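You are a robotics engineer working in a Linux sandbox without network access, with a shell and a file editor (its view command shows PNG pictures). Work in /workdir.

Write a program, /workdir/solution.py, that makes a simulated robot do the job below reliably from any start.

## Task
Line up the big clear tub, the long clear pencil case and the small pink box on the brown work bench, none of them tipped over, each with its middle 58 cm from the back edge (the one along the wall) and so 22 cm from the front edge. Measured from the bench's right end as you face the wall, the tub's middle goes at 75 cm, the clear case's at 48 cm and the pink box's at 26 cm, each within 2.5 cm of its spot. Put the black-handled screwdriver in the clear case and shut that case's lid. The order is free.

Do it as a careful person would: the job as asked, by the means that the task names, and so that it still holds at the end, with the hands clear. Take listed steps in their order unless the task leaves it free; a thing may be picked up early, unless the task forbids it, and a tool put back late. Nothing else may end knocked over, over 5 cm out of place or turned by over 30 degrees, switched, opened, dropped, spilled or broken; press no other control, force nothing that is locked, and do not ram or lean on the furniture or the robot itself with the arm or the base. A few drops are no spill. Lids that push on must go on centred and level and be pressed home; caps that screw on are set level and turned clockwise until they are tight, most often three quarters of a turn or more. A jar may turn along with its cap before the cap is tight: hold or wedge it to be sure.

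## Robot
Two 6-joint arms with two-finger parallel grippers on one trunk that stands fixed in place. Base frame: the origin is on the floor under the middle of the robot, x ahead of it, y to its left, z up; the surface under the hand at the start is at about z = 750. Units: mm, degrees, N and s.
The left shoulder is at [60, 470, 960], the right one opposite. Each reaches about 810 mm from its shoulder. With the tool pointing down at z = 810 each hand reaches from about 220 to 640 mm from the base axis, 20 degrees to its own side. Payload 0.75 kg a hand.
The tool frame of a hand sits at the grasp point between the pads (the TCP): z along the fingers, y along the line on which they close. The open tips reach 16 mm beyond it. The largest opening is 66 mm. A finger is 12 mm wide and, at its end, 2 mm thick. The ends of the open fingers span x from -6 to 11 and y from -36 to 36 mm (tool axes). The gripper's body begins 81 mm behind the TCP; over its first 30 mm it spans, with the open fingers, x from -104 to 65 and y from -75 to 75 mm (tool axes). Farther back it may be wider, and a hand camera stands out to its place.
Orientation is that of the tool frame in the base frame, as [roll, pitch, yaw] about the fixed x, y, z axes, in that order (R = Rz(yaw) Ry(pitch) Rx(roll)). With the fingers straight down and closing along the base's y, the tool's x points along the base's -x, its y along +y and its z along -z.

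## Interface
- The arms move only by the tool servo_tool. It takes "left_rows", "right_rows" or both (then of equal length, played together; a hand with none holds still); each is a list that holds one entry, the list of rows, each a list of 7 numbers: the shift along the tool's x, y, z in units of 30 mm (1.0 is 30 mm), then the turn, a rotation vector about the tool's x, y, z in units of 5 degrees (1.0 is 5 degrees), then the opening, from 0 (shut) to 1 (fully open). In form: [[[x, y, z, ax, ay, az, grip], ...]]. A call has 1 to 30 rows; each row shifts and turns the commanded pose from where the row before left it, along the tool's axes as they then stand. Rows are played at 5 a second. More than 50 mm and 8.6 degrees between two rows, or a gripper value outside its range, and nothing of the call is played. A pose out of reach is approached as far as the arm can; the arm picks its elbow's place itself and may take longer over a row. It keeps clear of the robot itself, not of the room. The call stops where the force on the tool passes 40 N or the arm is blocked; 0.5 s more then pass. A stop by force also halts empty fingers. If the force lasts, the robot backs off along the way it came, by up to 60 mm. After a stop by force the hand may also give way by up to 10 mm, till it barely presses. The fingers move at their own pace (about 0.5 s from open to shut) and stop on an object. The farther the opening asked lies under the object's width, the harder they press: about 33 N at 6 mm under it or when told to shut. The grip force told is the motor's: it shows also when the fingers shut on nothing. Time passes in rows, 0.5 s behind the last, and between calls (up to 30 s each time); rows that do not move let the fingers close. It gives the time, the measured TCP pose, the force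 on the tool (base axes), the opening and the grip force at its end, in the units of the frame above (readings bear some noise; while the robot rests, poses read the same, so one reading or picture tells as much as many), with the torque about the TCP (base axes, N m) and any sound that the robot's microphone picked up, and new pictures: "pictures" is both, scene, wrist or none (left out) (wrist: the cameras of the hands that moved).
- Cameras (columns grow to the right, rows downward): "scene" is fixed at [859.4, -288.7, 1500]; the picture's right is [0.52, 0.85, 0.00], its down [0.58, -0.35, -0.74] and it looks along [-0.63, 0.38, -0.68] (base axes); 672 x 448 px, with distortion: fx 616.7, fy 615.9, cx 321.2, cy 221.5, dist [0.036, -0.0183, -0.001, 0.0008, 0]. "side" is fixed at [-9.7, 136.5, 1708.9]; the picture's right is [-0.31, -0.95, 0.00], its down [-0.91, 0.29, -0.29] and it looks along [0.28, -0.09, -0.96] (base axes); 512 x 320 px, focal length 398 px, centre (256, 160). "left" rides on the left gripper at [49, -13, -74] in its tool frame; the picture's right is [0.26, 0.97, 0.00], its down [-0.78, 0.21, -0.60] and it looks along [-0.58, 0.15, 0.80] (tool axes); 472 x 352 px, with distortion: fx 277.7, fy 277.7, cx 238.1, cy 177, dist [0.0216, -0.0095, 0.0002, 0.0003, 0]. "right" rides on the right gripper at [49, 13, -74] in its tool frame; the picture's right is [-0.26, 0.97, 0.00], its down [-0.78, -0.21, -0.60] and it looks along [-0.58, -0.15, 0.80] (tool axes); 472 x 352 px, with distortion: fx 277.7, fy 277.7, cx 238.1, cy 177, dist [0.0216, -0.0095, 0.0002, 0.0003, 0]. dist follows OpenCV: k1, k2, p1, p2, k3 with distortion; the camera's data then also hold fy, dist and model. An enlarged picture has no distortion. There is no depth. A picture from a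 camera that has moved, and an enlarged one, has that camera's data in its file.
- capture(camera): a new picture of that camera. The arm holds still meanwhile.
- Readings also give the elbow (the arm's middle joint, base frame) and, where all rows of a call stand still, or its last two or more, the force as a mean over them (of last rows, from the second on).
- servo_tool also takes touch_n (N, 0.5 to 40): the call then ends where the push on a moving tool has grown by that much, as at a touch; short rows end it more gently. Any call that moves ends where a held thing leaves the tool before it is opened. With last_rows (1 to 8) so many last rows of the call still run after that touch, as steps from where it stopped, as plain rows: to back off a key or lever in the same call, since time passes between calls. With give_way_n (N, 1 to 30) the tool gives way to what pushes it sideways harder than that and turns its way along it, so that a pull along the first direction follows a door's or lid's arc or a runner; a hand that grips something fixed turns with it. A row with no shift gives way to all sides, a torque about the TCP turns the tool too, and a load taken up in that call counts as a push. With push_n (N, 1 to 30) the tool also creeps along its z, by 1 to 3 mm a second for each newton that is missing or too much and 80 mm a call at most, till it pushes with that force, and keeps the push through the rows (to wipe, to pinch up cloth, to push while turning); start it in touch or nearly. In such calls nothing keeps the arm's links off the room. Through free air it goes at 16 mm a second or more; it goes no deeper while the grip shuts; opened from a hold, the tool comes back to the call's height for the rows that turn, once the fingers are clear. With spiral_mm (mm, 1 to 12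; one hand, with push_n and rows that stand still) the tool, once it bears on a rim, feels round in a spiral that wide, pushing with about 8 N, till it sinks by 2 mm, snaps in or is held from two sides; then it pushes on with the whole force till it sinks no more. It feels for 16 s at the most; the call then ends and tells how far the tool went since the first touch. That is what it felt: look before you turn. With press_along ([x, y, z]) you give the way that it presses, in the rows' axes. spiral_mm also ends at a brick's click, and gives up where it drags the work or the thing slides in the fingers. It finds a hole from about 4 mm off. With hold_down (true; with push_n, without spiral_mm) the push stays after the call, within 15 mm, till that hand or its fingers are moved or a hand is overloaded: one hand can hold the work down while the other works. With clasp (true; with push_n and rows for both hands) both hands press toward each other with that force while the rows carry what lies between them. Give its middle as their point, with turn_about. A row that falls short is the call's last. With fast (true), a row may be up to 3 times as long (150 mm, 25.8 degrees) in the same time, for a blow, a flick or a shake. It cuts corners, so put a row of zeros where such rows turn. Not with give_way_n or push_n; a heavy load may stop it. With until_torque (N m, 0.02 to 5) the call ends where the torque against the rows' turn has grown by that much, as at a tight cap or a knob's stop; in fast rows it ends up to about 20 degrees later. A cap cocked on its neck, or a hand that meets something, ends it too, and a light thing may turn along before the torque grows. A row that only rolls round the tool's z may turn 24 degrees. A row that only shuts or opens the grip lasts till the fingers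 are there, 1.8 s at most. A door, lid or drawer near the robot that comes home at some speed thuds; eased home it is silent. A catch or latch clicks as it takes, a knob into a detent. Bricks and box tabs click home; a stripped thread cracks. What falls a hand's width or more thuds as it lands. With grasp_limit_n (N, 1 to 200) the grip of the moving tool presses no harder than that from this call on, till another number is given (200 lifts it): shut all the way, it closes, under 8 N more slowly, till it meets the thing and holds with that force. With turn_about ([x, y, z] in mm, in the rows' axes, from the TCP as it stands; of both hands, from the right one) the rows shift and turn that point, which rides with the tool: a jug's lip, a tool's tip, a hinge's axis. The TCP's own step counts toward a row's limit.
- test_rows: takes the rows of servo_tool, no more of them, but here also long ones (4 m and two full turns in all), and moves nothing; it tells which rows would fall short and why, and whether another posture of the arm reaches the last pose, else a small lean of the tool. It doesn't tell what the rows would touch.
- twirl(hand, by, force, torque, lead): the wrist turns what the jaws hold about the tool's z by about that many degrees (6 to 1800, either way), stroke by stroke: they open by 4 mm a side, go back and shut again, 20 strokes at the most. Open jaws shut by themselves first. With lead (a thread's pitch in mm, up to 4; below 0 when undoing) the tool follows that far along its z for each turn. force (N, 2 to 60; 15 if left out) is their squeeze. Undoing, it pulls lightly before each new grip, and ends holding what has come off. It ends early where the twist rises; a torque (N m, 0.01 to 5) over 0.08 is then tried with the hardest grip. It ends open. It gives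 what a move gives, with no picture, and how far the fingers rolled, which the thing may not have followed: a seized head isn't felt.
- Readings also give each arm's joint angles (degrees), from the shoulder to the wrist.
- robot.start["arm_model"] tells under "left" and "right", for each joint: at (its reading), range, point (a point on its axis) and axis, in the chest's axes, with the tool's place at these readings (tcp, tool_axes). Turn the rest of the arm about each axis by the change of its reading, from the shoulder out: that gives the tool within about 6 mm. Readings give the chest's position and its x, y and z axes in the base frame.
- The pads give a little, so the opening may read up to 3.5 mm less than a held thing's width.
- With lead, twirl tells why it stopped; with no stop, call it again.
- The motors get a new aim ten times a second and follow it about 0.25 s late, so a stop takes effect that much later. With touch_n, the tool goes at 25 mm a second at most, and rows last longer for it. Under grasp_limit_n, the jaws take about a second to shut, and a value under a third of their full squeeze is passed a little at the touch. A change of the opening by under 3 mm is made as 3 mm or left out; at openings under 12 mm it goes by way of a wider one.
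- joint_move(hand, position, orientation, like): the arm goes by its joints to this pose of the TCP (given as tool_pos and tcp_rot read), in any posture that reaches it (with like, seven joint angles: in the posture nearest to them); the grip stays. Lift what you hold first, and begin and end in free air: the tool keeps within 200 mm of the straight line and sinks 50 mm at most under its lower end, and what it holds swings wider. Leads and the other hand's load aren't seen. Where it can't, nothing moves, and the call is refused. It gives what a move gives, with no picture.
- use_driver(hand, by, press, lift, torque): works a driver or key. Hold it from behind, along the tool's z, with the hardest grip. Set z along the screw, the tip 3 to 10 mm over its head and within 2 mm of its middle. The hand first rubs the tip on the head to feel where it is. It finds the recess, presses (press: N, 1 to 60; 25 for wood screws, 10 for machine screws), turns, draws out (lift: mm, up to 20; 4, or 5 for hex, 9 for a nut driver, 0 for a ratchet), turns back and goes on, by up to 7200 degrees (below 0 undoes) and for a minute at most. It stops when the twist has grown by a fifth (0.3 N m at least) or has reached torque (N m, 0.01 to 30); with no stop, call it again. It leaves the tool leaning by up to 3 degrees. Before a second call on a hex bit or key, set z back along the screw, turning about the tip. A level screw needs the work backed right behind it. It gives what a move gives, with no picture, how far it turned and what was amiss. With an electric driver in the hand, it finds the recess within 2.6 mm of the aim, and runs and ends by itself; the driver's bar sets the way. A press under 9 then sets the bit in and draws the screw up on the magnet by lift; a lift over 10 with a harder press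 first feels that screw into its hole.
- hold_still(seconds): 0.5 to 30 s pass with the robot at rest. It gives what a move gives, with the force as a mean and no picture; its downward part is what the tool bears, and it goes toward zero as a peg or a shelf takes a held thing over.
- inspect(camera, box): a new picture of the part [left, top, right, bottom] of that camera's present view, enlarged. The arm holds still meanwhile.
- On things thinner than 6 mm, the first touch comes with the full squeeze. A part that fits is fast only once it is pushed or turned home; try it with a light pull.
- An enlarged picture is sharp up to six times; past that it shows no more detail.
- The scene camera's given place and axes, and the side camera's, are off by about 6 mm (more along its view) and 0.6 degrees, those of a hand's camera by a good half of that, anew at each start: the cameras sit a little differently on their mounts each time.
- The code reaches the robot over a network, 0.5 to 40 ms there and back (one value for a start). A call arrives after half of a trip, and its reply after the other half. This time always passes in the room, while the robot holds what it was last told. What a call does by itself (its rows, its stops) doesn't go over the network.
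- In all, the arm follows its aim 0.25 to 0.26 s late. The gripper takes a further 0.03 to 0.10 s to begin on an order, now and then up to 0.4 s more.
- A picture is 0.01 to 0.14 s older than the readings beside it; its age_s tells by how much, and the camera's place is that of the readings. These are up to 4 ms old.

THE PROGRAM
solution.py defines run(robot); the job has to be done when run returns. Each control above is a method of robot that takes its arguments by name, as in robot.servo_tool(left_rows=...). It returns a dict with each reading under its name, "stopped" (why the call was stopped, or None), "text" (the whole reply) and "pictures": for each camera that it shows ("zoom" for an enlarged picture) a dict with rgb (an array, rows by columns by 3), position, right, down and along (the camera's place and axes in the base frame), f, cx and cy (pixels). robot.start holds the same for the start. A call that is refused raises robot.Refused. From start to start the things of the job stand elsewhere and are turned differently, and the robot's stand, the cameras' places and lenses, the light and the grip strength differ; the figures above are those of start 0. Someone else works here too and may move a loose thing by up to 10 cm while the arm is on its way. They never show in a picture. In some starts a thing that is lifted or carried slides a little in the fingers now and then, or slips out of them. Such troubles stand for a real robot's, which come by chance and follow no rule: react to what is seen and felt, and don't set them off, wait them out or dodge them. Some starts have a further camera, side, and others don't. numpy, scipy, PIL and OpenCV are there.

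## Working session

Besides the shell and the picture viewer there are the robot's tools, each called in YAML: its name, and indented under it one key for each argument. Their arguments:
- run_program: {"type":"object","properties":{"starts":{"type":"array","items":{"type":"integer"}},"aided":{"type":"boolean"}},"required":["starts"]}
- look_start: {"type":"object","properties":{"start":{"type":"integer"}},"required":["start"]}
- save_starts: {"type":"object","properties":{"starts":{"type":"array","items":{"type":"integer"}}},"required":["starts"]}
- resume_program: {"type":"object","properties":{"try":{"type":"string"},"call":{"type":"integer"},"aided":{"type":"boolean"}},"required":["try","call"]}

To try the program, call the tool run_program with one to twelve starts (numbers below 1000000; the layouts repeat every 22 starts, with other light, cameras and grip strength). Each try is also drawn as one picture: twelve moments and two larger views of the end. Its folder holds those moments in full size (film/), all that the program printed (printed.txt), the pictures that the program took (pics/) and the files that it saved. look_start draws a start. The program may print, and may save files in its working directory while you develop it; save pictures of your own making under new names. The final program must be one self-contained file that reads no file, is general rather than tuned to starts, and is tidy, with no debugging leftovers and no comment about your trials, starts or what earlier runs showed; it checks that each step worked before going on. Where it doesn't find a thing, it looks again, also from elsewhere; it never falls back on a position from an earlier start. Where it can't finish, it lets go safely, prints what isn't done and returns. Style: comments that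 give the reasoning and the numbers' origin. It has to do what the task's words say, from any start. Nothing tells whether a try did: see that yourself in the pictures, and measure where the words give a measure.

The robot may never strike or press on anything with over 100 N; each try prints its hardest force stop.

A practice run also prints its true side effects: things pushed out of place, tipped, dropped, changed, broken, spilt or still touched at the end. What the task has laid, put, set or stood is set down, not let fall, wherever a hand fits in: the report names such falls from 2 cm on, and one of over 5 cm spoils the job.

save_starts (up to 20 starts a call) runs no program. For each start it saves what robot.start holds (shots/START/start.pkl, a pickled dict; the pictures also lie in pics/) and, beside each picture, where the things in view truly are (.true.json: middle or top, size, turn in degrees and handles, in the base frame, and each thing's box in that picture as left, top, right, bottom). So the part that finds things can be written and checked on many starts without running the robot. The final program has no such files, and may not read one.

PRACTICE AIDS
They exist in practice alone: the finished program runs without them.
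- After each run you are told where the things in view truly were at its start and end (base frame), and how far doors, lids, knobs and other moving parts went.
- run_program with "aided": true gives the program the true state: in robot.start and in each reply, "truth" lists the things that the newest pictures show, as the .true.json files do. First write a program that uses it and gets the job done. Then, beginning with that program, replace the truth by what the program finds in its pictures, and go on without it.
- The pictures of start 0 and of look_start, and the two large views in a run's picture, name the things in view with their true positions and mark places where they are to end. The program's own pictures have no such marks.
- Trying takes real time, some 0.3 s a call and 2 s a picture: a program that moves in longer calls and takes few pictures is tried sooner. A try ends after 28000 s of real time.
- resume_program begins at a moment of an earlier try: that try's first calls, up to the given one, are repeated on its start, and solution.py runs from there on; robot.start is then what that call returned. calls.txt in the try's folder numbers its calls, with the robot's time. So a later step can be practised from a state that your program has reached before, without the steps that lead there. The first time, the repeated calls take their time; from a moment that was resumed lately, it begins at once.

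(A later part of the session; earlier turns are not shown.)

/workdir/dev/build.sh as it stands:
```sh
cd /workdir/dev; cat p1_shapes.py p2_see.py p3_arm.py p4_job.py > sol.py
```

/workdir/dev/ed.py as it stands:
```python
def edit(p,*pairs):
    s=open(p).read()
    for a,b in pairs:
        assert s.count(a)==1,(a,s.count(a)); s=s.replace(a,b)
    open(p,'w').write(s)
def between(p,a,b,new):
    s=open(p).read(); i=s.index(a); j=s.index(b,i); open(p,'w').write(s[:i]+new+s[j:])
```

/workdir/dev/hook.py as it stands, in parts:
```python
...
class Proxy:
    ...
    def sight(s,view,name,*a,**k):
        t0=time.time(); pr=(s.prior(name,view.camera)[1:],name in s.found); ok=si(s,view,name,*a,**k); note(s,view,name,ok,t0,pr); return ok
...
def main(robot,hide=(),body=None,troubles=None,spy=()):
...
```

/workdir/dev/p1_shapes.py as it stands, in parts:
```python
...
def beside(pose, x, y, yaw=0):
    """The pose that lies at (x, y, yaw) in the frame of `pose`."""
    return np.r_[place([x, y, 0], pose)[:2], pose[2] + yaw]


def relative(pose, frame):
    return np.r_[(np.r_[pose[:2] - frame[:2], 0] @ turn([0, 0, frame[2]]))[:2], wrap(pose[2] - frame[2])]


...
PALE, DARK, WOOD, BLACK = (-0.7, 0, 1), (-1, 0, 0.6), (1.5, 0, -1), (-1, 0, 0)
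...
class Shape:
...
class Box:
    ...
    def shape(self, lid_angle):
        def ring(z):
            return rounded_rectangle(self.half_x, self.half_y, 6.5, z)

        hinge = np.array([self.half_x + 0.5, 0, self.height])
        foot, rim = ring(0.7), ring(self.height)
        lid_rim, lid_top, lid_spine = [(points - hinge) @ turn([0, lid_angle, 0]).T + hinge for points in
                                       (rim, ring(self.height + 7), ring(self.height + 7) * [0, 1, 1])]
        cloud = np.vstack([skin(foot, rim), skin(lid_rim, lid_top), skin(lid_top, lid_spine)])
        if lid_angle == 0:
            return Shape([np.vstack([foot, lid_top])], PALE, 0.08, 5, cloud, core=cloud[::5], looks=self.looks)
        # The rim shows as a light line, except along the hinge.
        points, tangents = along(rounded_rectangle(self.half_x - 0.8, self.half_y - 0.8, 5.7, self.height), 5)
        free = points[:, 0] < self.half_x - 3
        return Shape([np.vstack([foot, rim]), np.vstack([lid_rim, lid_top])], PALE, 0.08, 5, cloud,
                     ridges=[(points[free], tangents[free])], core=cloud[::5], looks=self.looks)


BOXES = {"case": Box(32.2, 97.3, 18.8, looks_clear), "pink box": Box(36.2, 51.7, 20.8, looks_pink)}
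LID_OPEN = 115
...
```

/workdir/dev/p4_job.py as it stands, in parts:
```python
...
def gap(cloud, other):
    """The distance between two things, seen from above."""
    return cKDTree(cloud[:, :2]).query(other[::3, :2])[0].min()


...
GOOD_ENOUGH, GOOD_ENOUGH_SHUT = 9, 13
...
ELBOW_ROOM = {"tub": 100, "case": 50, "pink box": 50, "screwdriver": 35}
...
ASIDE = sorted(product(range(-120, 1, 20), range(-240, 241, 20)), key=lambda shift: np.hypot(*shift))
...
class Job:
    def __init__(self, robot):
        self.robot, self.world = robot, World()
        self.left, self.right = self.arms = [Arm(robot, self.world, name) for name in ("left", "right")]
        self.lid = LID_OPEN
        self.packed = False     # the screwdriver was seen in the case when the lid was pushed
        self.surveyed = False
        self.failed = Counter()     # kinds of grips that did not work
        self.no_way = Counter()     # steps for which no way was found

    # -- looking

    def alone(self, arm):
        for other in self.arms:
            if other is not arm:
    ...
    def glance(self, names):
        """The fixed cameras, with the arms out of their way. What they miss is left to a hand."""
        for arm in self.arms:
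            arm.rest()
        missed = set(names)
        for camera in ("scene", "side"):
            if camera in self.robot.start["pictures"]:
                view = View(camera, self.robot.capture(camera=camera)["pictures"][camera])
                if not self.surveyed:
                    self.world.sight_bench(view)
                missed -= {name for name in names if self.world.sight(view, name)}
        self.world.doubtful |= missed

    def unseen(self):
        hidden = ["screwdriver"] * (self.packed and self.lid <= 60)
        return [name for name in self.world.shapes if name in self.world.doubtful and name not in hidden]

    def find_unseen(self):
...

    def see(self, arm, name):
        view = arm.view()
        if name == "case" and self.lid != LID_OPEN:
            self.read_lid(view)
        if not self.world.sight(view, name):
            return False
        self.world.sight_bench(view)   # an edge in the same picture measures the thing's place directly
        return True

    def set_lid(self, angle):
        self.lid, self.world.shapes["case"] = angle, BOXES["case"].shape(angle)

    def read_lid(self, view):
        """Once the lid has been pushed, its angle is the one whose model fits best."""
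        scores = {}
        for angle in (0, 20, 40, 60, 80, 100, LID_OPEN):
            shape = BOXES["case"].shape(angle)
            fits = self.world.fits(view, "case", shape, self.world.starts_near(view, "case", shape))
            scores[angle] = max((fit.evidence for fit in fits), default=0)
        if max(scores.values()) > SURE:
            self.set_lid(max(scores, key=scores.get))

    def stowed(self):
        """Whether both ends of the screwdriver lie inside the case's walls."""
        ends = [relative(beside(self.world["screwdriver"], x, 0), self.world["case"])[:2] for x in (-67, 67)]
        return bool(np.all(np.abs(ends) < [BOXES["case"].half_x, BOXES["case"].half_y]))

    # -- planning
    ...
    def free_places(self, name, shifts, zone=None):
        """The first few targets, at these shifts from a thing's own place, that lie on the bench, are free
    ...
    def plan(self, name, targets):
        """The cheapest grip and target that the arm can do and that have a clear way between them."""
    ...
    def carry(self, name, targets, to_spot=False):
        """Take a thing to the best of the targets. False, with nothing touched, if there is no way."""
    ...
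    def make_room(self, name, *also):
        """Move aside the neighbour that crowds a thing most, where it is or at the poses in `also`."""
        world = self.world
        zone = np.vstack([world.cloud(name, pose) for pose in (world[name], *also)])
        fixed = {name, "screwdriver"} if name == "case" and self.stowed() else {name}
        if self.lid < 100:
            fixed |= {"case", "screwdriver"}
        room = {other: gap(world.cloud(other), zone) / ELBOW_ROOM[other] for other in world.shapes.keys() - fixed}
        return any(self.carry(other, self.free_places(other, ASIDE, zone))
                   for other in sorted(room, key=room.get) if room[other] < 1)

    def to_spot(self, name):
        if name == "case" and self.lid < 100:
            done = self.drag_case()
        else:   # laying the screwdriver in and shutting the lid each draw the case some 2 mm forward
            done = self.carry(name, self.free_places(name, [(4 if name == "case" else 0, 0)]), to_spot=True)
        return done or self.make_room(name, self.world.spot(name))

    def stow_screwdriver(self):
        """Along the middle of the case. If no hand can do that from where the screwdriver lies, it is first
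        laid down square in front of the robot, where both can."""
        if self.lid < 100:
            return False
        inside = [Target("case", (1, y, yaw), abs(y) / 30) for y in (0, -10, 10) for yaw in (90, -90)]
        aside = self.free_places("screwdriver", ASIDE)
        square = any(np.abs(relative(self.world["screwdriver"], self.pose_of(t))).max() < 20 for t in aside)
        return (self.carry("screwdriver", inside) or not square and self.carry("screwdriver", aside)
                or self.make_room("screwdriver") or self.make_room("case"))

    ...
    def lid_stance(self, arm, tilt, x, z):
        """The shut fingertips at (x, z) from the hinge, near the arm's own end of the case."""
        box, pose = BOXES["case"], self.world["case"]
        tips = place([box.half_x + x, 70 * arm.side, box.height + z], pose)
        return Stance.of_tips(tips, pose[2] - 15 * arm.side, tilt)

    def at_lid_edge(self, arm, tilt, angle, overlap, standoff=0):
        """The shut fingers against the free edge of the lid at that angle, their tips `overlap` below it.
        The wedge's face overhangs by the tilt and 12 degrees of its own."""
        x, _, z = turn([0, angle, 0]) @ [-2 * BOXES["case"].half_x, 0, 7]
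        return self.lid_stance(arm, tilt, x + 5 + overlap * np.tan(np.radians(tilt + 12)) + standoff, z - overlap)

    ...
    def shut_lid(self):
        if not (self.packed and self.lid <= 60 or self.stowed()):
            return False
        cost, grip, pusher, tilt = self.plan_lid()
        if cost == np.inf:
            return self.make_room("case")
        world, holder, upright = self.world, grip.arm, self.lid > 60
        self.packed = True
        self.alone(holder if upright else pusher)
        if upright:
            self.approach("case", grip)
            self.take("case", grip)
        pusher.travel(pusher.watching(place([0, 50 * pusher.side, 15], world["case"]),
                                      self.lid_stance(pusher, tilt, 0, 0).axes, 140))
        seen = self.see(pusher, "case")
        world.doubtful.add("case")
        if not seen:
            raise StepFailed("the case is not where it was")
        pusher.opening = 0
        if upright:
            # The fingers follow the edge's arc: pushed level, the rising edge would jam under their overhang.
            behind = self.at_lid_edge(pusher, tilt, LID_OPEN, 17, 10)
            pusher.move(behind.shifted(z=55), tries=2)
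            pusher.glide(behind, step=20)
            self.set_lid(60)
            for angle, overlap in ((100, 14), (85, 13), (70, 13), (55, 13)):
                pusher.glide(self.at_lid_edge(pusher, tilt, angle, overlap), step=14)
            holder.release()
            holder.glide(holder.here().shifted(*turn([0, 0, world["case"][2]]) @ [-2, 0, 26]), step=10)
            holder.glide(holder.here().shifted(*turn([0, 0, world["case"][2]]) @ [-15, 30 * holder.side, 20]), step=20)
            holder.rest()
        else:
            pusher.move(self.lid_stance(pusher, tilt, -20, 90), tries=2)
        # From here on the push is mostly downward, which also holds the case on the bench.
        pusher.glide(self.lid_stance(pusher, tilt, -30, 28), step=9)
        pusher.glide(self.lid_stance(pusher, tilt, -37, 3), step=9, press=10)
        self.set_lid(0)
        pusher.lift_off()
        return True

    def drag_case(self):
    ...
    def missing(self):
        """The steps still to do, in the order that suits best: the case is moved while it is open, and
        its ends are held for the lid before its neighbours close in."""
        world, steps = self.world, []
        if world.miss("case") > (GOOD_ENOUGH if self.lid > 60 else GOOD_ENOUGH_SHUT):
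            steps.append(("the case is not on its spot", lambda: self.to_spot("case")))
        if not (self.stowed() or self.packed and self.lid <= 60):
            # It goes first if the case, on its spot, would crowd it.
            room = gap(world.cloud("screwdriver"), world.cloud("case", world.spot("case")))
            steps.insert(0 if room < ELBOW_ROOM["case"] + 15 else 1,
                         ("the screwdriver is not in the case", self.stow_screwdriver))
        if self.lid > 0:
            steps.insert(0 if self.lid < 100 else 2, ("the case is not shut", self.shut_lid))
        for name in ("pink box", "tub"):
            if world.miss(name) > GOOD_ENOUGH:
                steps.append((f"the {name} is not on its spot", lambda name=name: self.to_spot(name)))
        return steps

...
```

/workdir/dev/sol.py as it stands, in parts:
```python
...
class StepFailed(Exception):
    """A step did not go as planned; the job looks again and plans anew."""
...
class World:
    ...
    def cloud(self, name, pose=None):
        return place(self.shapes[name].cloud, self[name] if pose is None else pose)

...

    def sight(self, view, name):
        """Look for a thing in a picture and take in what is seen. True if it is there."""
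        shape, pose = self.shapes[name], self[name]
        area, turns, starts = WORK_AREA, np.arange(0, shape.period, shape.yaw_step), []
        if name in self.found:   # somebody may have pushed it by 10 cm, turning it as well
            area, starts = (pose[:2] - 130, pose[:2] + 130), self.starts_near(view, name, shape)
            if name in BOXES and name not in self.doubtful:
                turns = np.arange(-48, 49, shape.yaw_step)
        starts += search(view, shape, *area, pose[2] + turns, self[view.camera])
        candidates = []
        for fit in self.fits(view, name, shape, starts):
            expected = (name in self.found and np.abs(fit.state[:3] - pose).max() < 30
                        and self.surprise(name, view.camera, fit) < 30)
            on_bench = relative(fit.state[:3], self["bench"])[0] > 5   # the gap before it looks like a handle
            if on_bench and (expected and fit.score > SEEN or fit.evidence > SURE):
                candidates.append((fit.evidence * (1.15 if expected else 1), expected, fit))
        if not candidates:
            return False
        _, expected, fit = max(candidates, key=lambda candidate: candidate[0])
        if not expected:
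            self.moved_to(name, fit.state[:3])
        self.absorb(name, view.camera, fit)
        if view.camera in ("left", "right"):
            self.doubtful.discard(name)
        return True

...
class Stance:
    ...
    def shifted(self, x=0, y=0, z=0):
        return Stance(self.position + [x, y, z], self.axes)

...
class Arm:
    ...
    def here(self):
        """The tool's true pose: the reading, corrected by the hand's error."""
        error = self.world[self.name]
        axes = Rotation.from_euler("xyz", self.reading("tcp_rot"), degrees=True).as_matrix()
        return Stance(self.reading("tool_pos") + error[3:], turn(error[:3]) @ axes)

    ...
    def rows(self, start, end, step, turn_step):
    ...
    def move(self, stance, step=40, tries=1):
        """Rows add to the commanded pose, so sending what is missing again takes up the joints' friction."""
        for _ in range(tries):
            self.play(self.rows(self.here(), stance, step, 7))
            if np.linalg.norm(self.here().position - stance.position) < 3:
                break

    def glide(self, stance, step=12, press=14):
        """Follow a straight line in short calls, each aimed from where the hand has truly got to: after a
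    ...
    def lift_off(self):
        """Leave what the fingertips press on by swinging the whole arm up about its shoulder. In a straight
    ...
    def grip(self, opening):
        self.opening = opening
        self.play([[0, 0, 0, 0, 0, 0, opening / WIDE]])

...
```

```bash
cd /workdir/dev; python - <<'E'
from ed import *
edit('p1_shapes.py',('''            return Shape([np.vstack([foot, lid_top])], PALE, 0.08, 5, cloud, core=cloud[::5], looks=self.looks)
''','''            return Shape([np.vstack([foot, lid_top])], PALE, 0.08, 5, cloud, core=cloud[::5], looks=self.looks,
                         period=180)
'''))
edit('p4_job.py',
('''        self.lid = LID_OPEN
        self.packed = False     # the screwdriver was seen in the case when the lid was pushed
        self.surveyed = False
        self.failed = Counter()     # kinds of grips that did not work
        self.no_way = Counter()     # steps for which no way was found
''','''        self.surveyed = False
        self.lid = LID_OPEN
        self.lid_pressed = False     # its last few degrees do not show in a picture
        self.lid_votes = Counter()   # for its angles, from the pictures since it was last touched
        self.failed = Counter()      # kinds of grips that did not work
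        self.no_way = Counter()      # steps for which no way was found
        self.set_aside = Counter()   # things that were moved to make room
'''),
('''                missed -= {name for name in names if self.world.sight(view, name)}
''','''                missed -= {name for name in names if self.sight(view, name)}
'''),
('''        hidden = ["screwdriver"] * (self.packed and self.lid <= 60)
        return [name for name in self.world.shapes if name in self.world.doubtful and name not in hidden]
''','''        hidden = {"screwdriver"} if self.covered() else set()
        return [name for name in self.world.shapes if name in self.world.doubtful - hidden]
'''),
('''    def see(self, arm, name):
        view = arm.view()
        if name == "case" and self.lid != LID_OPEN:
            self.read_lid(view)
        if not self.world.sight(view, name):
            return False
''','''    def sight(self, view, name):
        if name == "case" and self.lid != LID_OPEN:
            self.read_lid(view)
        return self.world.sight(view, name)

    def see(self, arm, name):
        view = arm.view()
        if not self.sight(view, name):
            return False
'''),
('''        """Once the lid has been pushed, its angle is the one whose model fits best."""
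        scores = {}
        for angle in (0, 20, 40, 60, 80, 100, LID_OPEN):
''','''        """Once the lid has been pushed, its angle is the one whose model fits best. From one side two
        angles may give the same outline, so the pictures vote."""
        scores = {}
        for angle in (*range(0, 101, 10), LID_OPEN):
'''),
('''            self.set_lid(max(scores, key=scores.get))

    def stowed(self):
        """Whether both ends of the screwdriver lie inside the case's walls."""
        ends = [relative(beside(self.world["screwdriver"], x, 0), self.world["case"])[:2] for x in (-67, 67)]
        return bool(np.all(np.abs(ends) < [BOXES["case"].half_x, BOXES["case"].half_y]))
''','''            self.lid_votes.update(scores)
            self.set_lid(max(self.lid_votes, key=self.lid_votes.get))

    def covered(self):
        """The lid is over the case. It is pushed only after the screwdriver has been seen inside."""
        return self.lid < 100

    def stowed(self):
        """Whether both ends of the screwdriver lie inside the case's walls."""
        ends = [relative(beside(self.world["screwdriver"], x, 0), self.world["case"])[:2] for x in (-67, 67)]
        return self.covered() or np.all(np.abs(ends) < [BOXES["case"].half_x, BOXES["case"].half_y])
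'''),
('''        """Move aside the neighbour that crowds a thing most, where it is or at the poses in `also`."""
''','''        """Move aside the neighbour that crowds a thing most, where it is or at the poses in `also`. If that
        has not helped twice, the neighbour is not the trouble."""
'''),
('''        if self.lid < 100:
            fixed |= {"case", "screwdriver"}
        room = {other: gap(world.cloud(other), zone) / ELBOW_ROOM[other] for other in world.shapes.keys() - fixed}
        return any(self.carry(other, self.free_places(other, ASIDE, zone))
                   for other in sorted(room, key=room.get) if room[other] < 1)
''','''        if self.covered():
            fixed |= {"case", "screwdriver"}
        room = {other: gap(world.cloud(other), zone) / ELBOW_ROOM[other] for other in world.shapes.keys() - fixed}
        for other in sorted(room, key=room.get):
            if room[other] < 1 and self.set_aside[other] < 2 and self.carry(other, self.free_places(other, ASIDE, zone)):
                self.set_aside[other] += 1
                return True
        return False
'''),
('''        if name == "case" and self.lid < 100:
''','''        if name == "case" and self.covered():
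'''),
('''        if self.lid < 100:
            return False
        inside =''','''        inside ='''),
('''        if not (self.packed and self.lid <= 60 or self.stowed()):
            return False
''','''        if not self.stowed():
            return False
'''),
('''        world, holder, upright = self.world, grip.arm, self.lid > 60
        self.packed = True
''','''        world, holder = self.world, grip.arm
        upright = self.lid > 55   # lower down it needs no holder, and leaves no room for one
'''),
('''        pusher.opening = 0
        if upright:
''','''        pusher.opening = 0
        self.lid_pressed = False
        self.lid_votes.clear()
        if upright:
'''),
('''        else:
            pusher.move(self.lid_stance(pusher, tilt, -20, 90), tries=2)
''','''        else:
            pusher.move(self.at_lid_edge(pusher, tilt, 55, 13).shifted(z=45), tries=2)
            pusher.glide(self.at_lid_edge(pusher, tilt, 55, 13), step=14)
'''),
('''        self.set_lid(0)
        pusher.lift_off()
''','''        self.set_lid(0)
        self.lid_pressed = True
        pusher.lift_off()
'''),
('''(GOOD_ENOUGH if self.lid > 60 else GOOD_ENOUGH_SHUT)''','''(GOOD_ENOUGH_SHUT if self.covered() else GOOD_ENOUGH)'''),
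('''        if not (self.stowed() or self.packed and self.lid <= 60):
''','''        if not self.stowed():
'''),
('''        if self.lid > 0:
            steps.insert(0 if self.lid < 100 else 2,''','''        if self.lid > 0 or not self.lid_pressed:
            steps.insert(0 if self.covered() else 2,'''),
)
E
grep -n "packed\|self.lid" p4_job.py; sh build.sh; grep -n "packed\|\.lid" sym.py hook.py
```

```text
89:        self.lid = LID_OPEN
90:        self.lid_pressed = False     # its last few degrees do not show in a picture
91:        self.lid_votes = Counter()   # for its angles, from the pictures since it was last touched
202:        if name == "case" and self.lid != LID_OPEN:
214:        self.lid, self.world.shapes["case"] = angle, BOXES["case"].shape(angle)
225:            self.lid_votes.update(scores)
226:            self.set_lid(max(self.lid_votes, key=self.lid_votes.get))
230:        return self.lid < 100
475:        return self.lid_stance(arm, tilt, x + 5 + overlap * np.tan(np.radians(tilt + 12)) + standoff, z - overlap)
494:        upright = self.lid > 55   # lower down it needs no holder, and leaves no room for one
500:                                      self.lid_stance(pusher, tilt, 0, 0).axes, 140))
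506:        self.lid_pressed = False
507:        self.lid_votes.clear()
524:        pusher.glide(self.lid_stance(pusher, tilt, -30, 28), step=9)
525:        pusher.glide(self.lid_stance(pusher, tilt, -37, 3), step=9, press=10)
527:        self.lid_pressed = True
574:        if self.lid > 0 or not self.lid_pressed:
sym.py:42:        if not s.push('case'): s.packed=True; s.set_lid(0); s.log.append(f'lid:{p.name[0]}{t}')
hook.py:76:    trace(sol.Job,'read_lid',lambda s,a,r:(s.lid,P.T.get('clear pencil case lid',{}).get('now')))
```

```bash
cd /workdir/dev; sed -i 's/s.packed=True; s.set_lid(0)/s.lid_pressed=True; s.set_lid(0)/' sym.py; (time python sym.py 0 22) 2>&1 | tail -8
cat > chaos.py <<'E'
import sys; sys.path.insert(0,'/workdir/dev')
import hook, sol, numpy as np
def stack():
    f=sys._getframe(2); s=[]
    while f: s.append(f.f_code.co_name); f=f.f_back
    return s
def make(plan):
    # plan: list of (function name, n-th servo call within such functions, kind)
    def body(P):
        rng=np.random.default_rng(int(abs(P.start['left_tool_pos'][0]*P.start['right_tool_pos'][1])*10))
        todo=plan(rng); print('inject',todo); cnt={}
        play=sol.Arm.play
        def p(s,rows):
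            play(s,rows); st=stack()
            if 'let_go' in st: return
            fr=sys._getframe(1); name=None
            while fr:
                if fr.f_code.co_name=='pick_and_place': name=fr.f_locals['name']
                fr=fr.f_back
            for fn in ('shut_lid','take','bring','drag_case'):
                if fn in st and not (fn in('shut_lid','drag_case') and set(st)&{'approach','take','travel','rest'}):
                    key=(fn,name if fn in('take','bring') else None); cnt[key]=cnt.get(key,0)+1
                    for t in todo:
                        if t[:2]==key and t[2]==cnt[key]:
                            if t[3]=='slip':
                                g=s.opening; s.opening=30; play(s,[[0,0,0,0,0,0,30/66]]); play(s,s.rows(s.here(),s.here().shifted(z=30),15,7)); s.opening=g; play(s,[[0,0,0,0,0,0,g/66]])
                            raise sol.StepFailed(f'injected {t} z={s.here().position[2]:.0f}')
        sol.Arm.play=p
        sol.run(P)
    return body
def mixed(rng):
    N=['case','screwdriver','pink box','tub']
    return [('shut_lid',None,int(rng.integers(6,26)),'stop'),
            ('bring',str(rng.choice(N)),int(rng.integers(3,14)),'stop'),
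            ('bring',str(rng.choice(N[:2])),int(rng.integers(5,14)),'slip'),
            ('take',str(rng.choice(N)),int(rng.integers(2,7)),'stop')]
E
cat > ../solution.py <<'E'
import sys; sys.path.insert(0,'/workdir/dev')
import hook, chaos
def run(robot): hook.main(robot,troubles=9,body=chaos.make(chaos.mixed))
E
```

```text
bad 0 of 22

real	0m4.952s
user	0m8.683s
sys	0m0.179s
```

run_program:
  starts: [1004,1005,1006,1007,1008,1009]
  aided: true

```text
start 1004: the program ran to its end; ended at 495 s after 398 calls; force stops 0; side effects: none; picture: runs/029_start1004/film.png
truly, at the start (base frame, mm): clear pencil case middle [320.0, -124.0, 760.0], turned -90.0 degrees; work bench top [630.0, 160.0, 750.0], turned -90.0 degrees; screwdriver middle [371.0, 213.0, 758.0], turned -34.0 degrees; clear pencil case top [321.0, -124.0, 752.0], turned -90.0 degrees; clear pencil case lid middle [373.0, -124.0, 799.0], turned to 115.0 degrees (shut 0.0, open 115.0); storage tub middle [580.0, 274.0, 802.0], turned -84.0 degrees; pink box middle [344.0, -329.0, 761.0], turned -90.0 degrees; pink box lid middle [403.0, -329.0, 805.0], turned to 115.0 degrees (shut 0.0, open 115.0); plush flower middle [642.0, -99.0, 768.0]; drive stick middle [762.0, -154.0, 787.0], turned to -0.0 degrees (shut 0.0, open 25.0); rear wheels middle [773.0, -346.0, 765.0], turned to 0.0 degrees (shut 0.0, open 360.0); striped plush pig middle [734.0, -101.0, 776.0]; radio car middle [789.0, -297.0, 777.0], turned 72.0 degrees; artificial plant middle [633.0, 34.0, 781.0], turned -129.0 degrees; front wheels middle [806.0, -247.0, 765.0], turned to 0.0 degrees (shut 0.0, open 360.0); remote control middle [790.0, -121.0, 761.0], turned -136.0 degrees
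truly, at the end (base frame, mm): clear pencil case middle [452.0, -19.0, 760.0], turned -91.0 degrees; work bench top [630.0, 160.0, 750.0], turned -90.0 degrees; screwdriver middle [451.0, -24.0, 760.0], turned -94.0 degrees; clear pencil case top [452.0, -19.0, 752.0], turned -91.0 degrees; clear pencil case lid middle [449.0, -19.0, 776.0], turned to -0.0 degrees (shut 0.0, open 115.0); storage tub middle [445.0, 250.0, 802.0], turned -89.0 degrees; pink box middle [454.0, -234.0, 761.0], turned -90.0 degrees; pink box lid middle [512.0, -234.0, 805.0], turned to 115.0 degrees (shut 0.0, open 115.0)
truly, parts that move: clear pencil case lid turns from 0 (shut) to 115 (open) degrees: 115 at the start, -0 to 115 on the way, -0 at the end; pink box lid turns from 0 (shut) to 115 (open) degrees: 115 at the start, 115 to 115 on the way, 115 at the end; drive stick turns from 0 (shut) to 25 (open) degrees: -0 at the start, -0 to -0 on the way, -0 at the end; rear wheels turns from 0 (shut) to 360 (open) degrees: 0 at the start, 0 to 0 on the way, 0 at the end; front wheels turns from 0 (shut) to 360 (open) degrees: 0 at the start, 0 to 0 on the way, 0 at the end; light button slides from 0 (shut) to 3 (open) mm: -0 at the start, -0 to -0 on the way, -0 at the end

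start 1005: the program ran to its end; ended at 474 s after 374 calls; force stops 0; side effects: none; picture: runs/029_start1005/film.png
truly, at the start (base frame, mm): clear pencil case middle [297.0, -64.0, 760.0], turned -90.0 degrees; work bench top [580.0, 160.0, 750.0], turned -90.0 degrees; screwdriver middle [255.0, 214.0, 758.0], turned -38.0 degrees; clear pencil case top [297.0, -64.0, 752.0], turned -90.0 degrees; clear pencil case lid middle [349.0, -64.0, 799.0], turned to 115.0 degrees (shut 0.0, open 115.0); storage tub middle [532.0, 260.0, 802.0], turned 2.0 degrees; pink box middle [282.0, -342.0, 761.0], turned -90.0 degrees; artificial plant middle [583.0, 34.0, 781.0], turned -129.0 degrees; pink box lid middle [340.0, -342.0, 805.0], turned to 115.0 degrees (shut 0.0, open 115.0); plush flower middle [592.0, -99.0, 768.0]
truly, at the end (base frame, mm): clear pencil case middle [403.0, -12.0, 760.0], turned -91.0 degrees; work bench top [580.0, 160.0, 750.0], turned -90.0 degrees; screwdriver middle [405.0, -21.0, 760.0], turned -91.0 degrees; clear pencil case top [404.0, -12.0, 752.0], turned -91.0 degrees; clear pencil case lid middle [401.0, -12.0, 776.0], turned to -0.0 degrees (shut 0.0, open 115.0); storage tub middle [395.0, 249.0, 802.0], turned 0.0 degrees; pink box middle [401.0, -237.0, 761.0], turned -90.0 degrees; pink box lid middle [460.0, -237.0, 805.0], turned to 115.0 degrees (shut 0.0, open 115.0)
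truly, parts that move: clear pencil case lid turns from 0 (shut) to 115 (open) degrees: 115 at the start, -0 to 115 on the way, -0 at the end; pink box lid turns from 0 (shut) to 115 (open) degrees: 115 at the start, 115 to 115 on the way, 115 at the end; drive stick turns from 0 (shut) to 25 (open) degrees: -0 at the start, -0 to -0 on the way, -0 at the end; rear wheels turns from 0 (shut) to 360 (open) degrees: 0 at the start, 0 to 0 on the way, 0 at the end; front wheels turns from 0 (shut) to 360 (open) degrees: 0 at the start, 0 to 0 on the way, 0 at the end; light button slides from 0 (shut) to 3 (open) mm: -0 at the start, -0 to -0 on the way, -0 at the end

start 1006: the program ran to its end; ended at 549 s after 455 calls; force stops 0; side effects: none; picture: runs/029_start1006/film.png
truly, at the start (base frame, mm): clear pencil case middle [363.0, 27.0, 760.0], turned -90.0 degrees; work bench top [630.0, 160.0, 750.0], turned -90.0 degrees; screwdriver middle [331.0, 257.0, 758.0], turned -133.0 degrees; clear pencil case top [363.0, 27.0, 752.0], turned -90.0 degrees; clear pencil case lid middle [415.0, 27.0, 799.0], turned to 115.0 degrees (shut 0.0, open 115.0); storage tub middle [582.0, 300.0, 802.0], turned 94.0 degrees; pink box middle [330.0, -253.0, 761.0], turned -90.0 degrees; pink box lid middle [389.0, -253.0, 805.0], turned to 115.0 degrees (shut 0.0, open 115.0); artificial plant middle [633.0, 34.0, 781.0], turned -129.0 degrees
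truly, at the end (base frame, mm): clear pencil case middle [451.0, -25.0, 760.0], turned -94.0 degrees; work bench top [630.0, 160.0, 750.0], turned -90.0 degrees; screwdriver middle [454.0, -26.0, 760.0], turned -92.0 degrees; clear pencil case top [451.0, -25.0, 752.0], turned -94.0 degrees; clear pencil case lid middle [448.0, -25.0, 776.0], turned to -0.0 degrees (shut 0.0, open 115.0); storage tub middle [442.0, 248.0, 802.0], turned 90.0 degrees; pink box middle [445.0, -243.0, 761.0], turned -90.0 degrees; pink box lid middle [503.0, -242.0, 805.0], turned to 115.0 degrees (shut 0.0, open 115.0)
truly, parts that move: clear pencil case lid turns from 0 (shut) to 115 (open) degrees: 115 at the start, -0 to 115 on the way, -0 at the end; pink box lid turns from 0 (shut) to 115 (open) degrees: 115 at the start, 115 to 115 on the way, 115 at the end; rear wheels turns from 0 (shut) to 360 (open) degrees: 0 at the start, 0 to 0 on the way, 0 at the end; drive stick turns from 0 (shut) to 25 (open) degrees: -0 at the start, -0 to -0 on the way, -0 at the end; front wheels turns from 0 (shut) to 360 (open) degrees: 0 at the start, 0 to 0 on the way, 0 at the end

start 1007: the program ran to its end; ended at 1123 s after 816 calls; force stops 0; side effects: none; picture: runs/029_start1007/film.png
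truly, at the start (base frame, mm): clear pencil case middle [307.0, -54.0, 760.0], turned -90.0 degrees; work bench top [580.0, 160.0, 750.0], turned -90.0 degrees; screwdriver middle [344.0, 186.0, 758.0], turned 116.0 degrees; clear pencil case top [308.0, -54.0, 752.0], turned -90.0 degrees; clear pencil case lid middle [360.0, -54.0, 799.0], turned to 115.0 degrees (shut 0.0, open 115.0); storage tub middle [539.0, 320.0, 802.0], turned 2.0 degrees; pink box middle [291.0, -280.0, 761.0], turned -90.0 degrees; pink box lid middle [350.0, -280.0, 805.0], turned to 115.0 degrees (shut 0.0, open 115.0); plush flower middle [592.0, -99.0, 768.0]; striped plush pig middle [684.0, -101.0, 776.0]; drive stick middle [712.0, -154.0, 787.0], turned to -0.0 degrees (shut 0.0, open 25.0); artificial plant middle [583.0, 34.0, 781.0], turned -129.0 degrees; radio car middle [739.0, -297.0, 777.0], turned 72.0 degrees; rear wheels middle [723.0, -346.0, 765.0], turned to 0.0 degrees (shut 0.0, open 360.0); front wheels middle [756.0, -247.0, 765.0], turned to 0.0 degrees (shut 0.0, open 360.0); remote control middle [740.0, -121.0, 761.0], turned -136.0 degrees
truly, at the end (base frame, mm): clear pencil case middle [408.0, -21.0, 760.0], turned -91.0 degrees; work bench top [580.0, 160.0, 750.0], turned -90.0 degrees; screwdriver middle [424.0, 58.0, 770.0], turned 93.0 degrees; clear pencil case top [408.0, -21.0, 752.0], turned -91.0 degrees; clear pencil case lid middle [460.0, -22.0, 799.0], turned to 115.0 degrees (shut 0.0, open 115.0); storage tub middle [403.0, 247.0, 802.0], turned 0.0 degrees; pink box middle [401.0, -236.0, 761.0], turned -90.0 degrees; pink box lid middle [459.0, -236.0, 805.0], turned to 115.0 degrees (shut 0.0, open 115.0)
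truly, parts that move: clear pencil case lid turns from 0 (shut) to 115 (open) degrees: 115 at the start, 115 to 115 on the way, 115 at the end; pink box lid turns from 0 (shut) to 115 (open) degrees: 115 at the start, 114.7 to 115 on the way, 115 at the end; drive stick turns from 0 (shut) to 25 (open) degrees: -0 at the start, -0 to -0 on the way, -0 at the end; rear wheels turns from 0 (shut) to 360 (open) degrees: 0 at the start, 0 to 0 on the way, 0 at the end; front wheels turns from 0 (shut) to 360 (open) degrees: 0 at the start, 0 to 0 on the way, 0 at the end; light button slides from 0 (shut) to 3 (open) mm: -0 at the start, -0 to -0 on the way, -0 at the end

start 1008: the program ran to its end; ended at 450 s after 358 calls; force stops 0; side effects: none; picture: runs/029_start1008/film.png
truly, at the start (base frame, mm): clear pencil case middle [321.0, -128.0, 760.0], turned -90.0 degrees; work bench top [580.0, 110.0, 750.0], turned -90.0 degrees; screwdriver middle [275.0, 211.0, 758.0], turned -127.0 degrees; clear pencil case top [322.0, -128.0, 752.0], turned -90.0 degrees; clear pencil case lid middle [374.0, -128.0, 799.0], turned to 115.0 degrees (shut 0.0, open 115.0); storage tub middle [530.0, 229.0, 802.0], turned -88.0 degrees; pink box middle [299.0, -403.0, 761.0], turned -90.0 degrees; pink box lid middle [358.0, -403.0, 805.0], turned to 115.0 degrees (shut 0.0, open 115.0); plush flower middle [592.0, -149.0, 768.0]; artificial plant middle [583.0, -16.0, 781.0], turned -129.0 degrees; striped plush pig middle [684.0, -151.0, 776.0]; drive stick middle [712.0, -204.0, 787.0], turned to -0.0 degrees (shut 0.0, open 25.0); radio car middle [739.0, -347.0, 777.0], turned 72.0 degrees; rear wheels middle [723.0, -396.0, 765.0],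 turned to 0.0 degrees (shut 0.0, open 360.0)
truly, at the end (base frame, mm): clear pencil case middle [401.0, -73.0, 760.0], turned -92.0 degrees; work bench top [580.0, 110.0, 750.0], turned -90.0 degrees; screwdriver middle [405.0, -70.0, 760.0], turned -91.0 degrees; clear pencil case top [401.0, -73.0, 752.0], turned -92.0 degrees; clear pencil case lid middle [399.0, -73.0, 776.0], turned to -0.0 degrees (shut 0.0, open 115.0); storage tub middle [400.0, 202.0, 802.0], turned -89.0 degrees; pink box middle [395.0, -289.0, 761.0], turned -89.0 degrees; pink box lid middle [453.0, -289.0, 805.0], turned to 114.8 degrees (shut 0.0, open 115.0)
truly, parts that move: clear pencil case lid turns from 0 (shut) to 115 (open) degrees: 115 at the start, -0 to 115 on the way, -0 at the end; pink box lid turns from 0 (shut) to 115 (open) degrees: 115 at the start, 114.8 to 115 on the way, 114.8 at the end; drive stick turns from 0 (shut) to 25 (open) degrees: -0 at the start, -0 to -0 on the way, -0 at the end; rear wheels turns from 0 (shut) to 360 (open) degrees: 0 at the start, 0 to 0 on the way, 0 at the end; front wheels turns from 0 (shut) to 360 (open) degrees: 0 at the start, 0 to 0 on the way, 0 at the end; light button slides from 0 (shut) to 3 (open) mm: -0 at the start, -0 to -0 on the way, -0 at the end

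start 1009: the program ran to its end; ended at 514 s after 424 calls; force stops 0; side effects: none; picture: runs/029_start1009/film.png
truly, at the start (base frame, mm): clear pencil case middle [332.0, -49.0, 760.0], turned -90.0 degrees; work bench top [630.0, 110.0, 750.0], turned -90.0 degrees; screwdriver middle [247.0, 183.0, 758.0], turned 87.0 degrees; clear pencil case top [333.0, -49.0, 752.0], turned -90.0 degrees; clear pencil case lid middle [385.0, -49.0, 799.0], turned to 115.0 degrees (shut 0.0, open 115.0); storage tub middle [567.0, 265.0, 802.0], turned 2.0 degrees; pink box middle [343.0, -246.0, 761.0], turned -90.0 degrees; pink box lid middle [402.0, -246.0, 805.0], turned to 115.0 degrees (shut 0.0, open 115.0); artificial plant middle [633.0, -16.0, 781.0], turned -129.0 degrees; plush flower middle [642.0, -149.0, 768.0]
truly, at the end (base frame, mm): clear pencil case middle [444.0, -67.0, 760.0], turned -95.0 degrees; work bench top [630.0, 110.0, 750.0], turned -90.0 degrees; screwdriver middle [444.0, -74.0, 760.0], turned 86.0 degrees; clear pencil case top [444.0, -67.0, 752.0], turned -95.0 degrees; clear pencil case lid middle [441.0, -66.0, 776.0], turned to -0.0 degrees (shut 0.0, open 115.0); storage tub middle [450.0, 200.0, 802.0], turned 2.0 degrees; pink box middle [442.0, -290.0, 761.0], turned -91.0 degrees; pink box lid middle [500.0, -290.0, 805.0], turned to 115.0 degrees (shut 0.0, open 115.0)
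truly, parts that move: clear pencil case lid turns from 0 (shut) to 115 (open) degrees: 115 at the start, -0 to 115 on the way, -0 at the end; pink box lid turns from 0 (shut) to 115 (open) degrees: 115 at the start, 115 to 115 on the way, 115 at the end; drive stick turns from 0 (shut) to 25 (open) degrees: -0 at the start, -0 to -0 on the way, -0 at the end; rear wheels turns from 0 (shut) to 360 (open) degrees: 0 at the start, 0 to 0 on the way, 0 at the end; front wheels turns from 0 (shut) to 360 (open) degrees: 0 at the start, 0 to 0 on the way, 0 at the end; light button slides from 0 (shut) to 3 (open) mm: -0 at the start, -0 to -0 on the way, -0 at the end
```

```bash
cd /workdir; head -1 runs/029_start1007/out.txt; grep -A400 'injected' runs/029_start1007/out.txt | cut -c1-130 | grep -v 'bench ok' | head -70; tail -4 runs/029_start1007/out.txt; grep -h -E 'Trouble|Not done' runs/029_*/out.txt | cut -c1-100
```

```text
inject [('shut_lid', None, 14, 'stop'), ('bring', 'pink box', 12, 'stop'), ('bring', 'screwdriver', 9, 'slip'), ('take', 'case', 6, 'stop')]
Trouble: injected ('bring', 'screwdriver', 9, 'slip') z=810
    82 left screwd ok 0.78 e0.71 d[16, -11, -6]  
82 t=116 plan ('screwdriver', None) 0s
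82 t=116 plan ('screwdriver', None) 0s
85 t=121 plan ('case', ('right tips[-2, 96, 7] h0 t12 l0 o36', 'bench', [220, 300, 0])) 5s
    88 right case ok 0.71 e0.68 d[-2, -5, 0]  
    90 right case ok 0.57 e0.55 d[-1, -5, 0]  
    92 right case ok 0.62 e0.57 d[-1, -5, -1]  
Trouble: injected ('take', 'case', 6, 'stop') z=774
    106 right case ok 0.83 e0.76 d[-2, -5, -1]  5s
    108 scene case ok 0.83 e0.83 d[-2, -5, -1]  
    109 side case ok 0.88 e0.88 d[-2, -5, -1]  
109 t=151 plan ('screwdriver', None) 0s
109 t=151 plan ('screwdriver', None) 0s
111 t=151 plan ('case', ('right tips[0, -96, 6] h0 t0 l0 o36', 'bench', [220, 300, 0])) 1s
    114 right case ok 0.78 e0.73 d[-2, -5, -1]  
    117 right case ok 0.81 e0.60 d[-2, -5, 0]  
    119 right case ok 0.86 e0.63 d[-2, -5, 0]  
125 t=170 take ('case', 'right tips[0, -96, 7] h0 t0 l0 o36', 'gap', 1.7, 'off', [1, -1, 0], 'Fz', 8) 
    145 right case ok 0.84 e0.78 d[-9, -5, -1]  5s
    147 scene case ok 0.76 e0.76 d[-4, -7, -1]  
    148 side case ok 0.91 e0.91 d[-4, -7, 0]  
150 t=196 plan ('screwdriver', ('right tips[-20, 0, 0] h180 t0 l0 o44', 'case', [1, 10, 90])) 2s
    153 right screwd NO 0.48 e0.46 d[-83, 152, -2]  
Trouble: the screwdriver is not where it was
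    156 left screwd NO 0.00 e0.00 d[-83, 152, -2]  
    158 left screwd NO 0.53 e0.53 d[-83, 152, -2]  
    160 left screwd NO 0.16 e0.18 d[-83, 152, -2]  
    163 right screwd NO 0.60 e0.54 d[-83, 152, -2]  
    165 right screwd ok 0.64 e0.64 d[9, -28, -3]  
    167 right screwd ok 0.69 e0.68 d[1, -11, -3]  
167 t=233 plan ('screwdriver', None) 0s
167 t=233 plan ('screwdriver', None) 0s
169 t=233 plan ('case', ('right tips[0, -96, 6] h0 t0 l0 o36', 'bench', [100, 480, 0])) 3s
    172 right case ok 0.83 e0.78 d[-4, -6, 0]  
    175 right case ok 0.83 e0.61 d[-3, -6, -1]  
    177 right case ok 0.86 e0.63 d[-3, -6, -1]  
182 t=251 take ('case', 'right tips[0, -96, 5] h0 t0 l0 o36', 'gap', 1.7, 'off', [0, 0, -1], 'Fz', 4) 
    206 left case ok 0.81 e0.75 d[3, -6, -3]  6s
    208 scene case ok 0.83 e0.83 d[-1, -5, -1]  
    209 side case ok 0.86 e0.86 d[-1, -5, -1]  
249 t=284 plan ('screwdriver', None) 52s
289 t=284 plan ('screwdriver', None) 54s
    291 left case ok 0.79 e0.72 d[-1, -4, -1]  
    294 right pink b ok 0.75 e0.71 d[-1, -7, -2]  5s
    297 left tub ok 0.74 e0.59 d[-1, -2, 0]  
    300 right screwd NO 0.16 e0.18 d[125, -195, -4]  
    302 right screwd NO 0.34 e0.34 d[125, -195, -4]  
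    304 right screwd NO 0.06 e0.09 d[125, -195, -4]  
    306 right screwd NO 0.33 e0.37 d[125, -195, -4]  
    308 right screwd ok 0.72 e0.70 d[4, -11, -1]  
    311 left screwd ok 0.79 e0.73 d[3, -8, -1]  
    313 scene case ok 0.83 e0.83 d[-1, -5, -1]  
    313 scene pink b ok 0.79 e0.79 d[-1, -6, 1]  
    313 scene tub ok 0.79 e0.75 d[-1, -3, 0]  
    314 side case ok 0.86 e0.86 d[-1, -5, -1]  
    314 side pink b ok 0.86 e0.79 d[-1, -7, 0]  
    314 side tub ok 0.91 e0.91 d[-1, -3, 0]  
314 t=372 plan ('screwdriver', None) 0s
314 t=372 plan ('screwdriver', None) 0s
314 t=372 plan ('screwdriver', None) 0s
    316 left case ok 0.78 e0.69 d[-1, -4, 0]  
    319 right pink b ok 0.81 e0.81 d[-1, -6, 0]  
    322 left tub ok 0.76 e0.60 d[-1, -2, 0]  
    324 left screwd ok 0.73 e0.72 d[4, -6, -2]  
    326 scene case ok 0.83 e0.83 d[-1, -4, 0]  
    326 scene pink b ok 0.79 e0.79 d[0, -6, 1]  
    326 scene tub ok 0.79 e0.74 d[-1, -2, 0]  
    327 side case ok 0.86 e0.86 d[-1, -4, 0]  
    327 side pink b ok 0.85 e0.78 d[-1, -6, 1]  
    816 side tub ok 0.92 e0.92 d[1, 0, -1]  
Not done: the screwdriver is not in the case; the case is not shut
END {'case': [8, -1], 'pink': [1, 4], 'tub': [3, -3]} sd [15, 79, 94] lid 115.0 115.0
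real 1720 calls 816
Trouble: the case is not where it was
Trouble: injected ('bring', 'case', 8, 'slip') z=784
Trouble: injected ('take', 'screwdriver', 5, 'stop') z=770
Trouble: injected ('shut_lid', None, 15, 'stop') z=775
Trouble: injected ('bring', 'pink box', 4, 'stop') z=794
Trouble: injected ('bring', 'case', 9, 'slip') z=785
Trouble: injected ('shut_lid', None, 12, 'stop') z=836
Trouble: injected ('take', 'tub', 5, 'stop') z=841
Trouble: injected ('bring', 'tub', 11, 'stop') z=843
Trouble: injected ('bring', 'screwdriver', 9, 'stop') z=804
Trouble: injected ('bring', 'screwdriver', 13, 'slip') z=837
Trouble: injected ('shut_lid', None, 6, 'stop') z=819
Trouble: injected ('take', 'tub', 3, 'stop') z=849
Trouble: injected ('bring', 'screwdriver', 9, 'slip') z=810
Trouble: injected ('take', 'case', 6, 'stop') z=774
Trouble: the screwdriver is not where it was
Trouble: the screwdriver is not where it was
Not done: the screwdriver is not in the case; the case is not shut
Trouble: injected ('bring', 'screwdriver', 7, 'slip') z=826
Trouble: injected ('shut_lid', None, 17, 'stop') z=772
Trouble: the tub is not where it was
Trouble: injected ('take', 'tub', 2, 'stop') z=863
Trouble: injected ('bring', 'case', 5, 'stop') z=785
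Trouble: injected ('bring', 'screwdriver', 8, 'slip') z=822
Trouble: injected ('shut_lid', None, 6, 'stop') z=823
Trouble: injected ('take', 'pink box', 2, 'stop') z=804
```

View /workdir/runs/029_start1007/film.png

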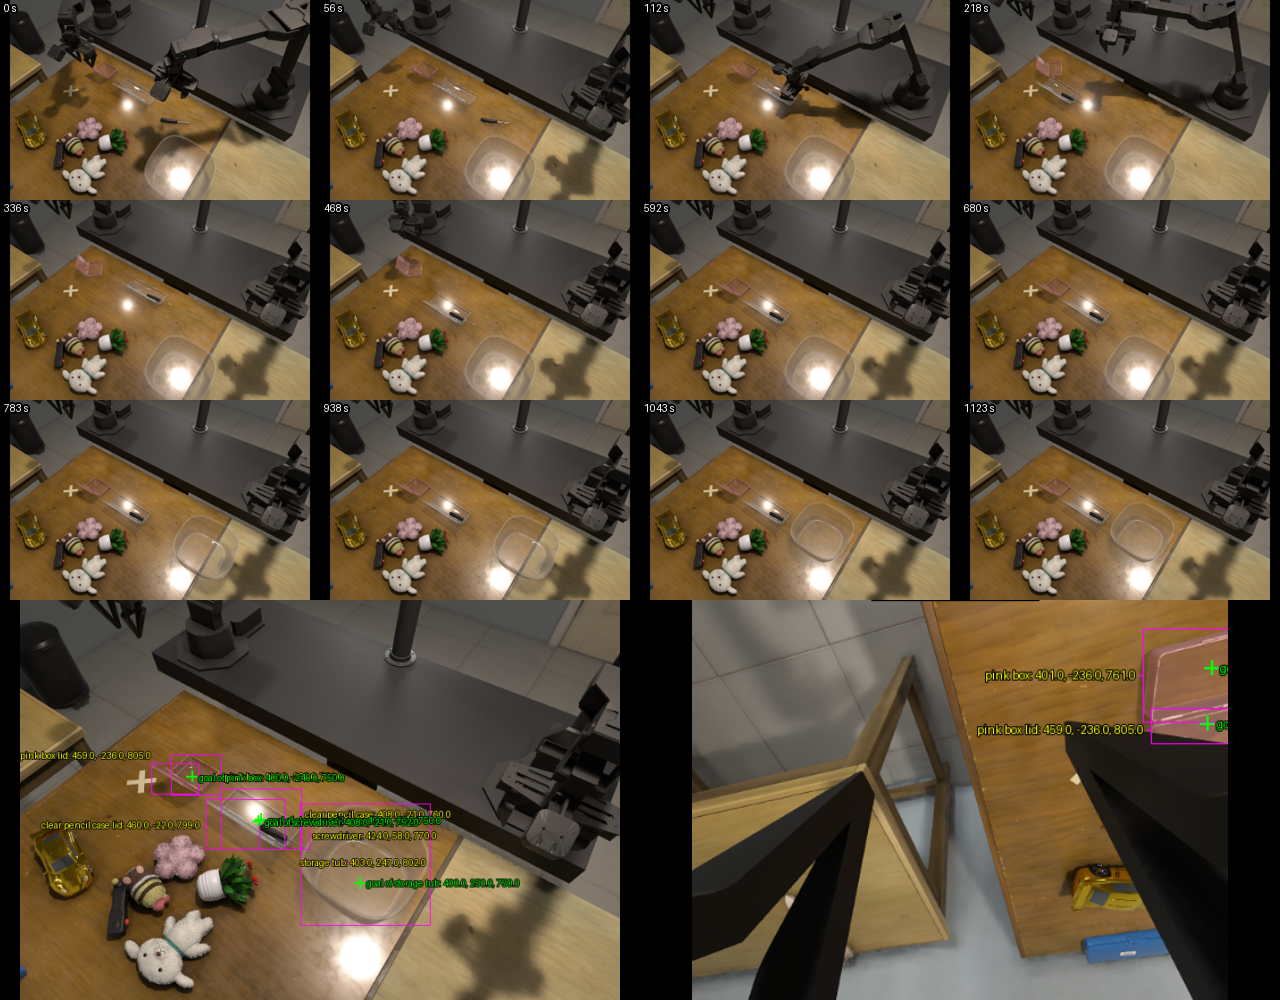

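```bash
cd /workdir; ls runs | wc -l; grep -H -E 'Trouble' runs/0[12]*/out.txt runs/023*/printed.txt | grep -v injected | grep -v -E '^runs/029_start1007' | cut -c6-150 | sort | uniq | tail -50
```

```text
87
013_start7/out.txt:Trouble: the left arm was stopped: stopped in row 1 (left hand): the force on the tool passed its limit at 40 N (the readings 
013_start7/out.txt:Trouble: the left arm was stopped: stopped in row 1 (left hand): the force on the tool passed its limit at 41 N (the readings 
013_start7/out.txt:Trouble: the left arm was stopped: stopped in row 1 (left hand): the force on the tool passed its limit at 44 N (the readings 
013_start7/out.txt:Trouble: the left arm was stopped: stopped in row 1 (left hand): the force on the tool passed its limit at 49 N (the readings 
013_start7/out.txt:Trouble: the left arm was stopped: stopped in row 1 (left hand): the force on the tool passed its limit at 50 N (the readings 
013_start7/out.txt:Trouble: the left arm was stopped: stopped in row 1 (left hand): the force on the tool passed its limit at 54 N (the readings 
013_start7/out.txt:Trouble: the left arm was stopped: stopped in row 1 (left hand): the force on the tool passed its limit at 55 N (the readings 
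013_start7/out.txt:Trouble: the left arm was stopped: stopped in row 1 (left hand): the force on the tool passed its limit at 56 N (the readings 
014_start7/out.txt:Trouble: the left arm was stopped: stopped in row 1 (left hand): the force on the tool passed its limit at 49 N (the readings 
015_start7/out.txt:Trouble: the case is not where it was
016_start0/out.txt:Trouble: the fingers came down on something at the screwdriver
016_start0/out.txt:Trouble: the left arm was stopped: stopped in row 1 (left hand): the force on the tool passed its limit at 41 N (the readings 
016_start1/out.txt:Trouble: the right arm was stopped: stopped in row 3 (right hand): the held thing left the tool; the commanded pose is now the
016_start3/out.txt:Trouble: the case is not where it was
017_start0/out.txt:Trouble: the case is not where it was
017_start3/out.txt:Trouble: the case is not where it was
017_start8/out.txt:Trouble: the screwdriver is not where it was
018_start13/out.txt:Trouble: the screwdriver is not where it was
018_start4/out.txt:Trouble: the fingers came down on something at the screwdriver
018_start4/out.txt:Trouble: the screwdriver is not where it was
020_start19/out.txt:Trouble: the screwdriver is not in the fingers
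020_start3/out.txt:Trouble: the tub is not where it was
020_start4/out.txt:Trouble: the screwdriver is not where it was
020_start8/out.txt:Trouble: the pink box is not where it was
022_start14/out.txt:Trouble: the screwdriver is not where it was
022_start18/out.txt:Trouble: the left arm was stopped: stopped in row 1 (left hand): the held thing left the tool; the commanded pose is now the 
022_start18/out.txt:Trouble: the screwdriver is not where it was
022_start18/out.txt:Trouble: the tub is not where it was
022_start20/out.txt:Trouble: the screwdriver is not where it was
023_start40/printed.txt:Trouble: the tub is not where it was
023_start41/printed.txt:Trouble: the screwdriver is not where it was
023_start42/printed.txt:Trouble: the case is not where it was
024_start40/out.txt:Trouble: the fingers came down on something at the screwdriver
024_start40/out.txt:Trouble: the screwdriver is not where it was
024_start40/out.txt:Trouble: the tub is not where it was
024_start41/out.txt:Trouble: the screwdriver is not where it was
026_start2345/out.txt:Trouble: the screwdriver is not where it was
026_start659/out.txt:Trouble: the pink box is not where it was
027_start54321/out.txt:Trouble: the tub is not where it was
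029_start1004/out.txt:Trouble: the case is not where it was
029_start1008/out.txt:Trouble: the tub is not where it was
```

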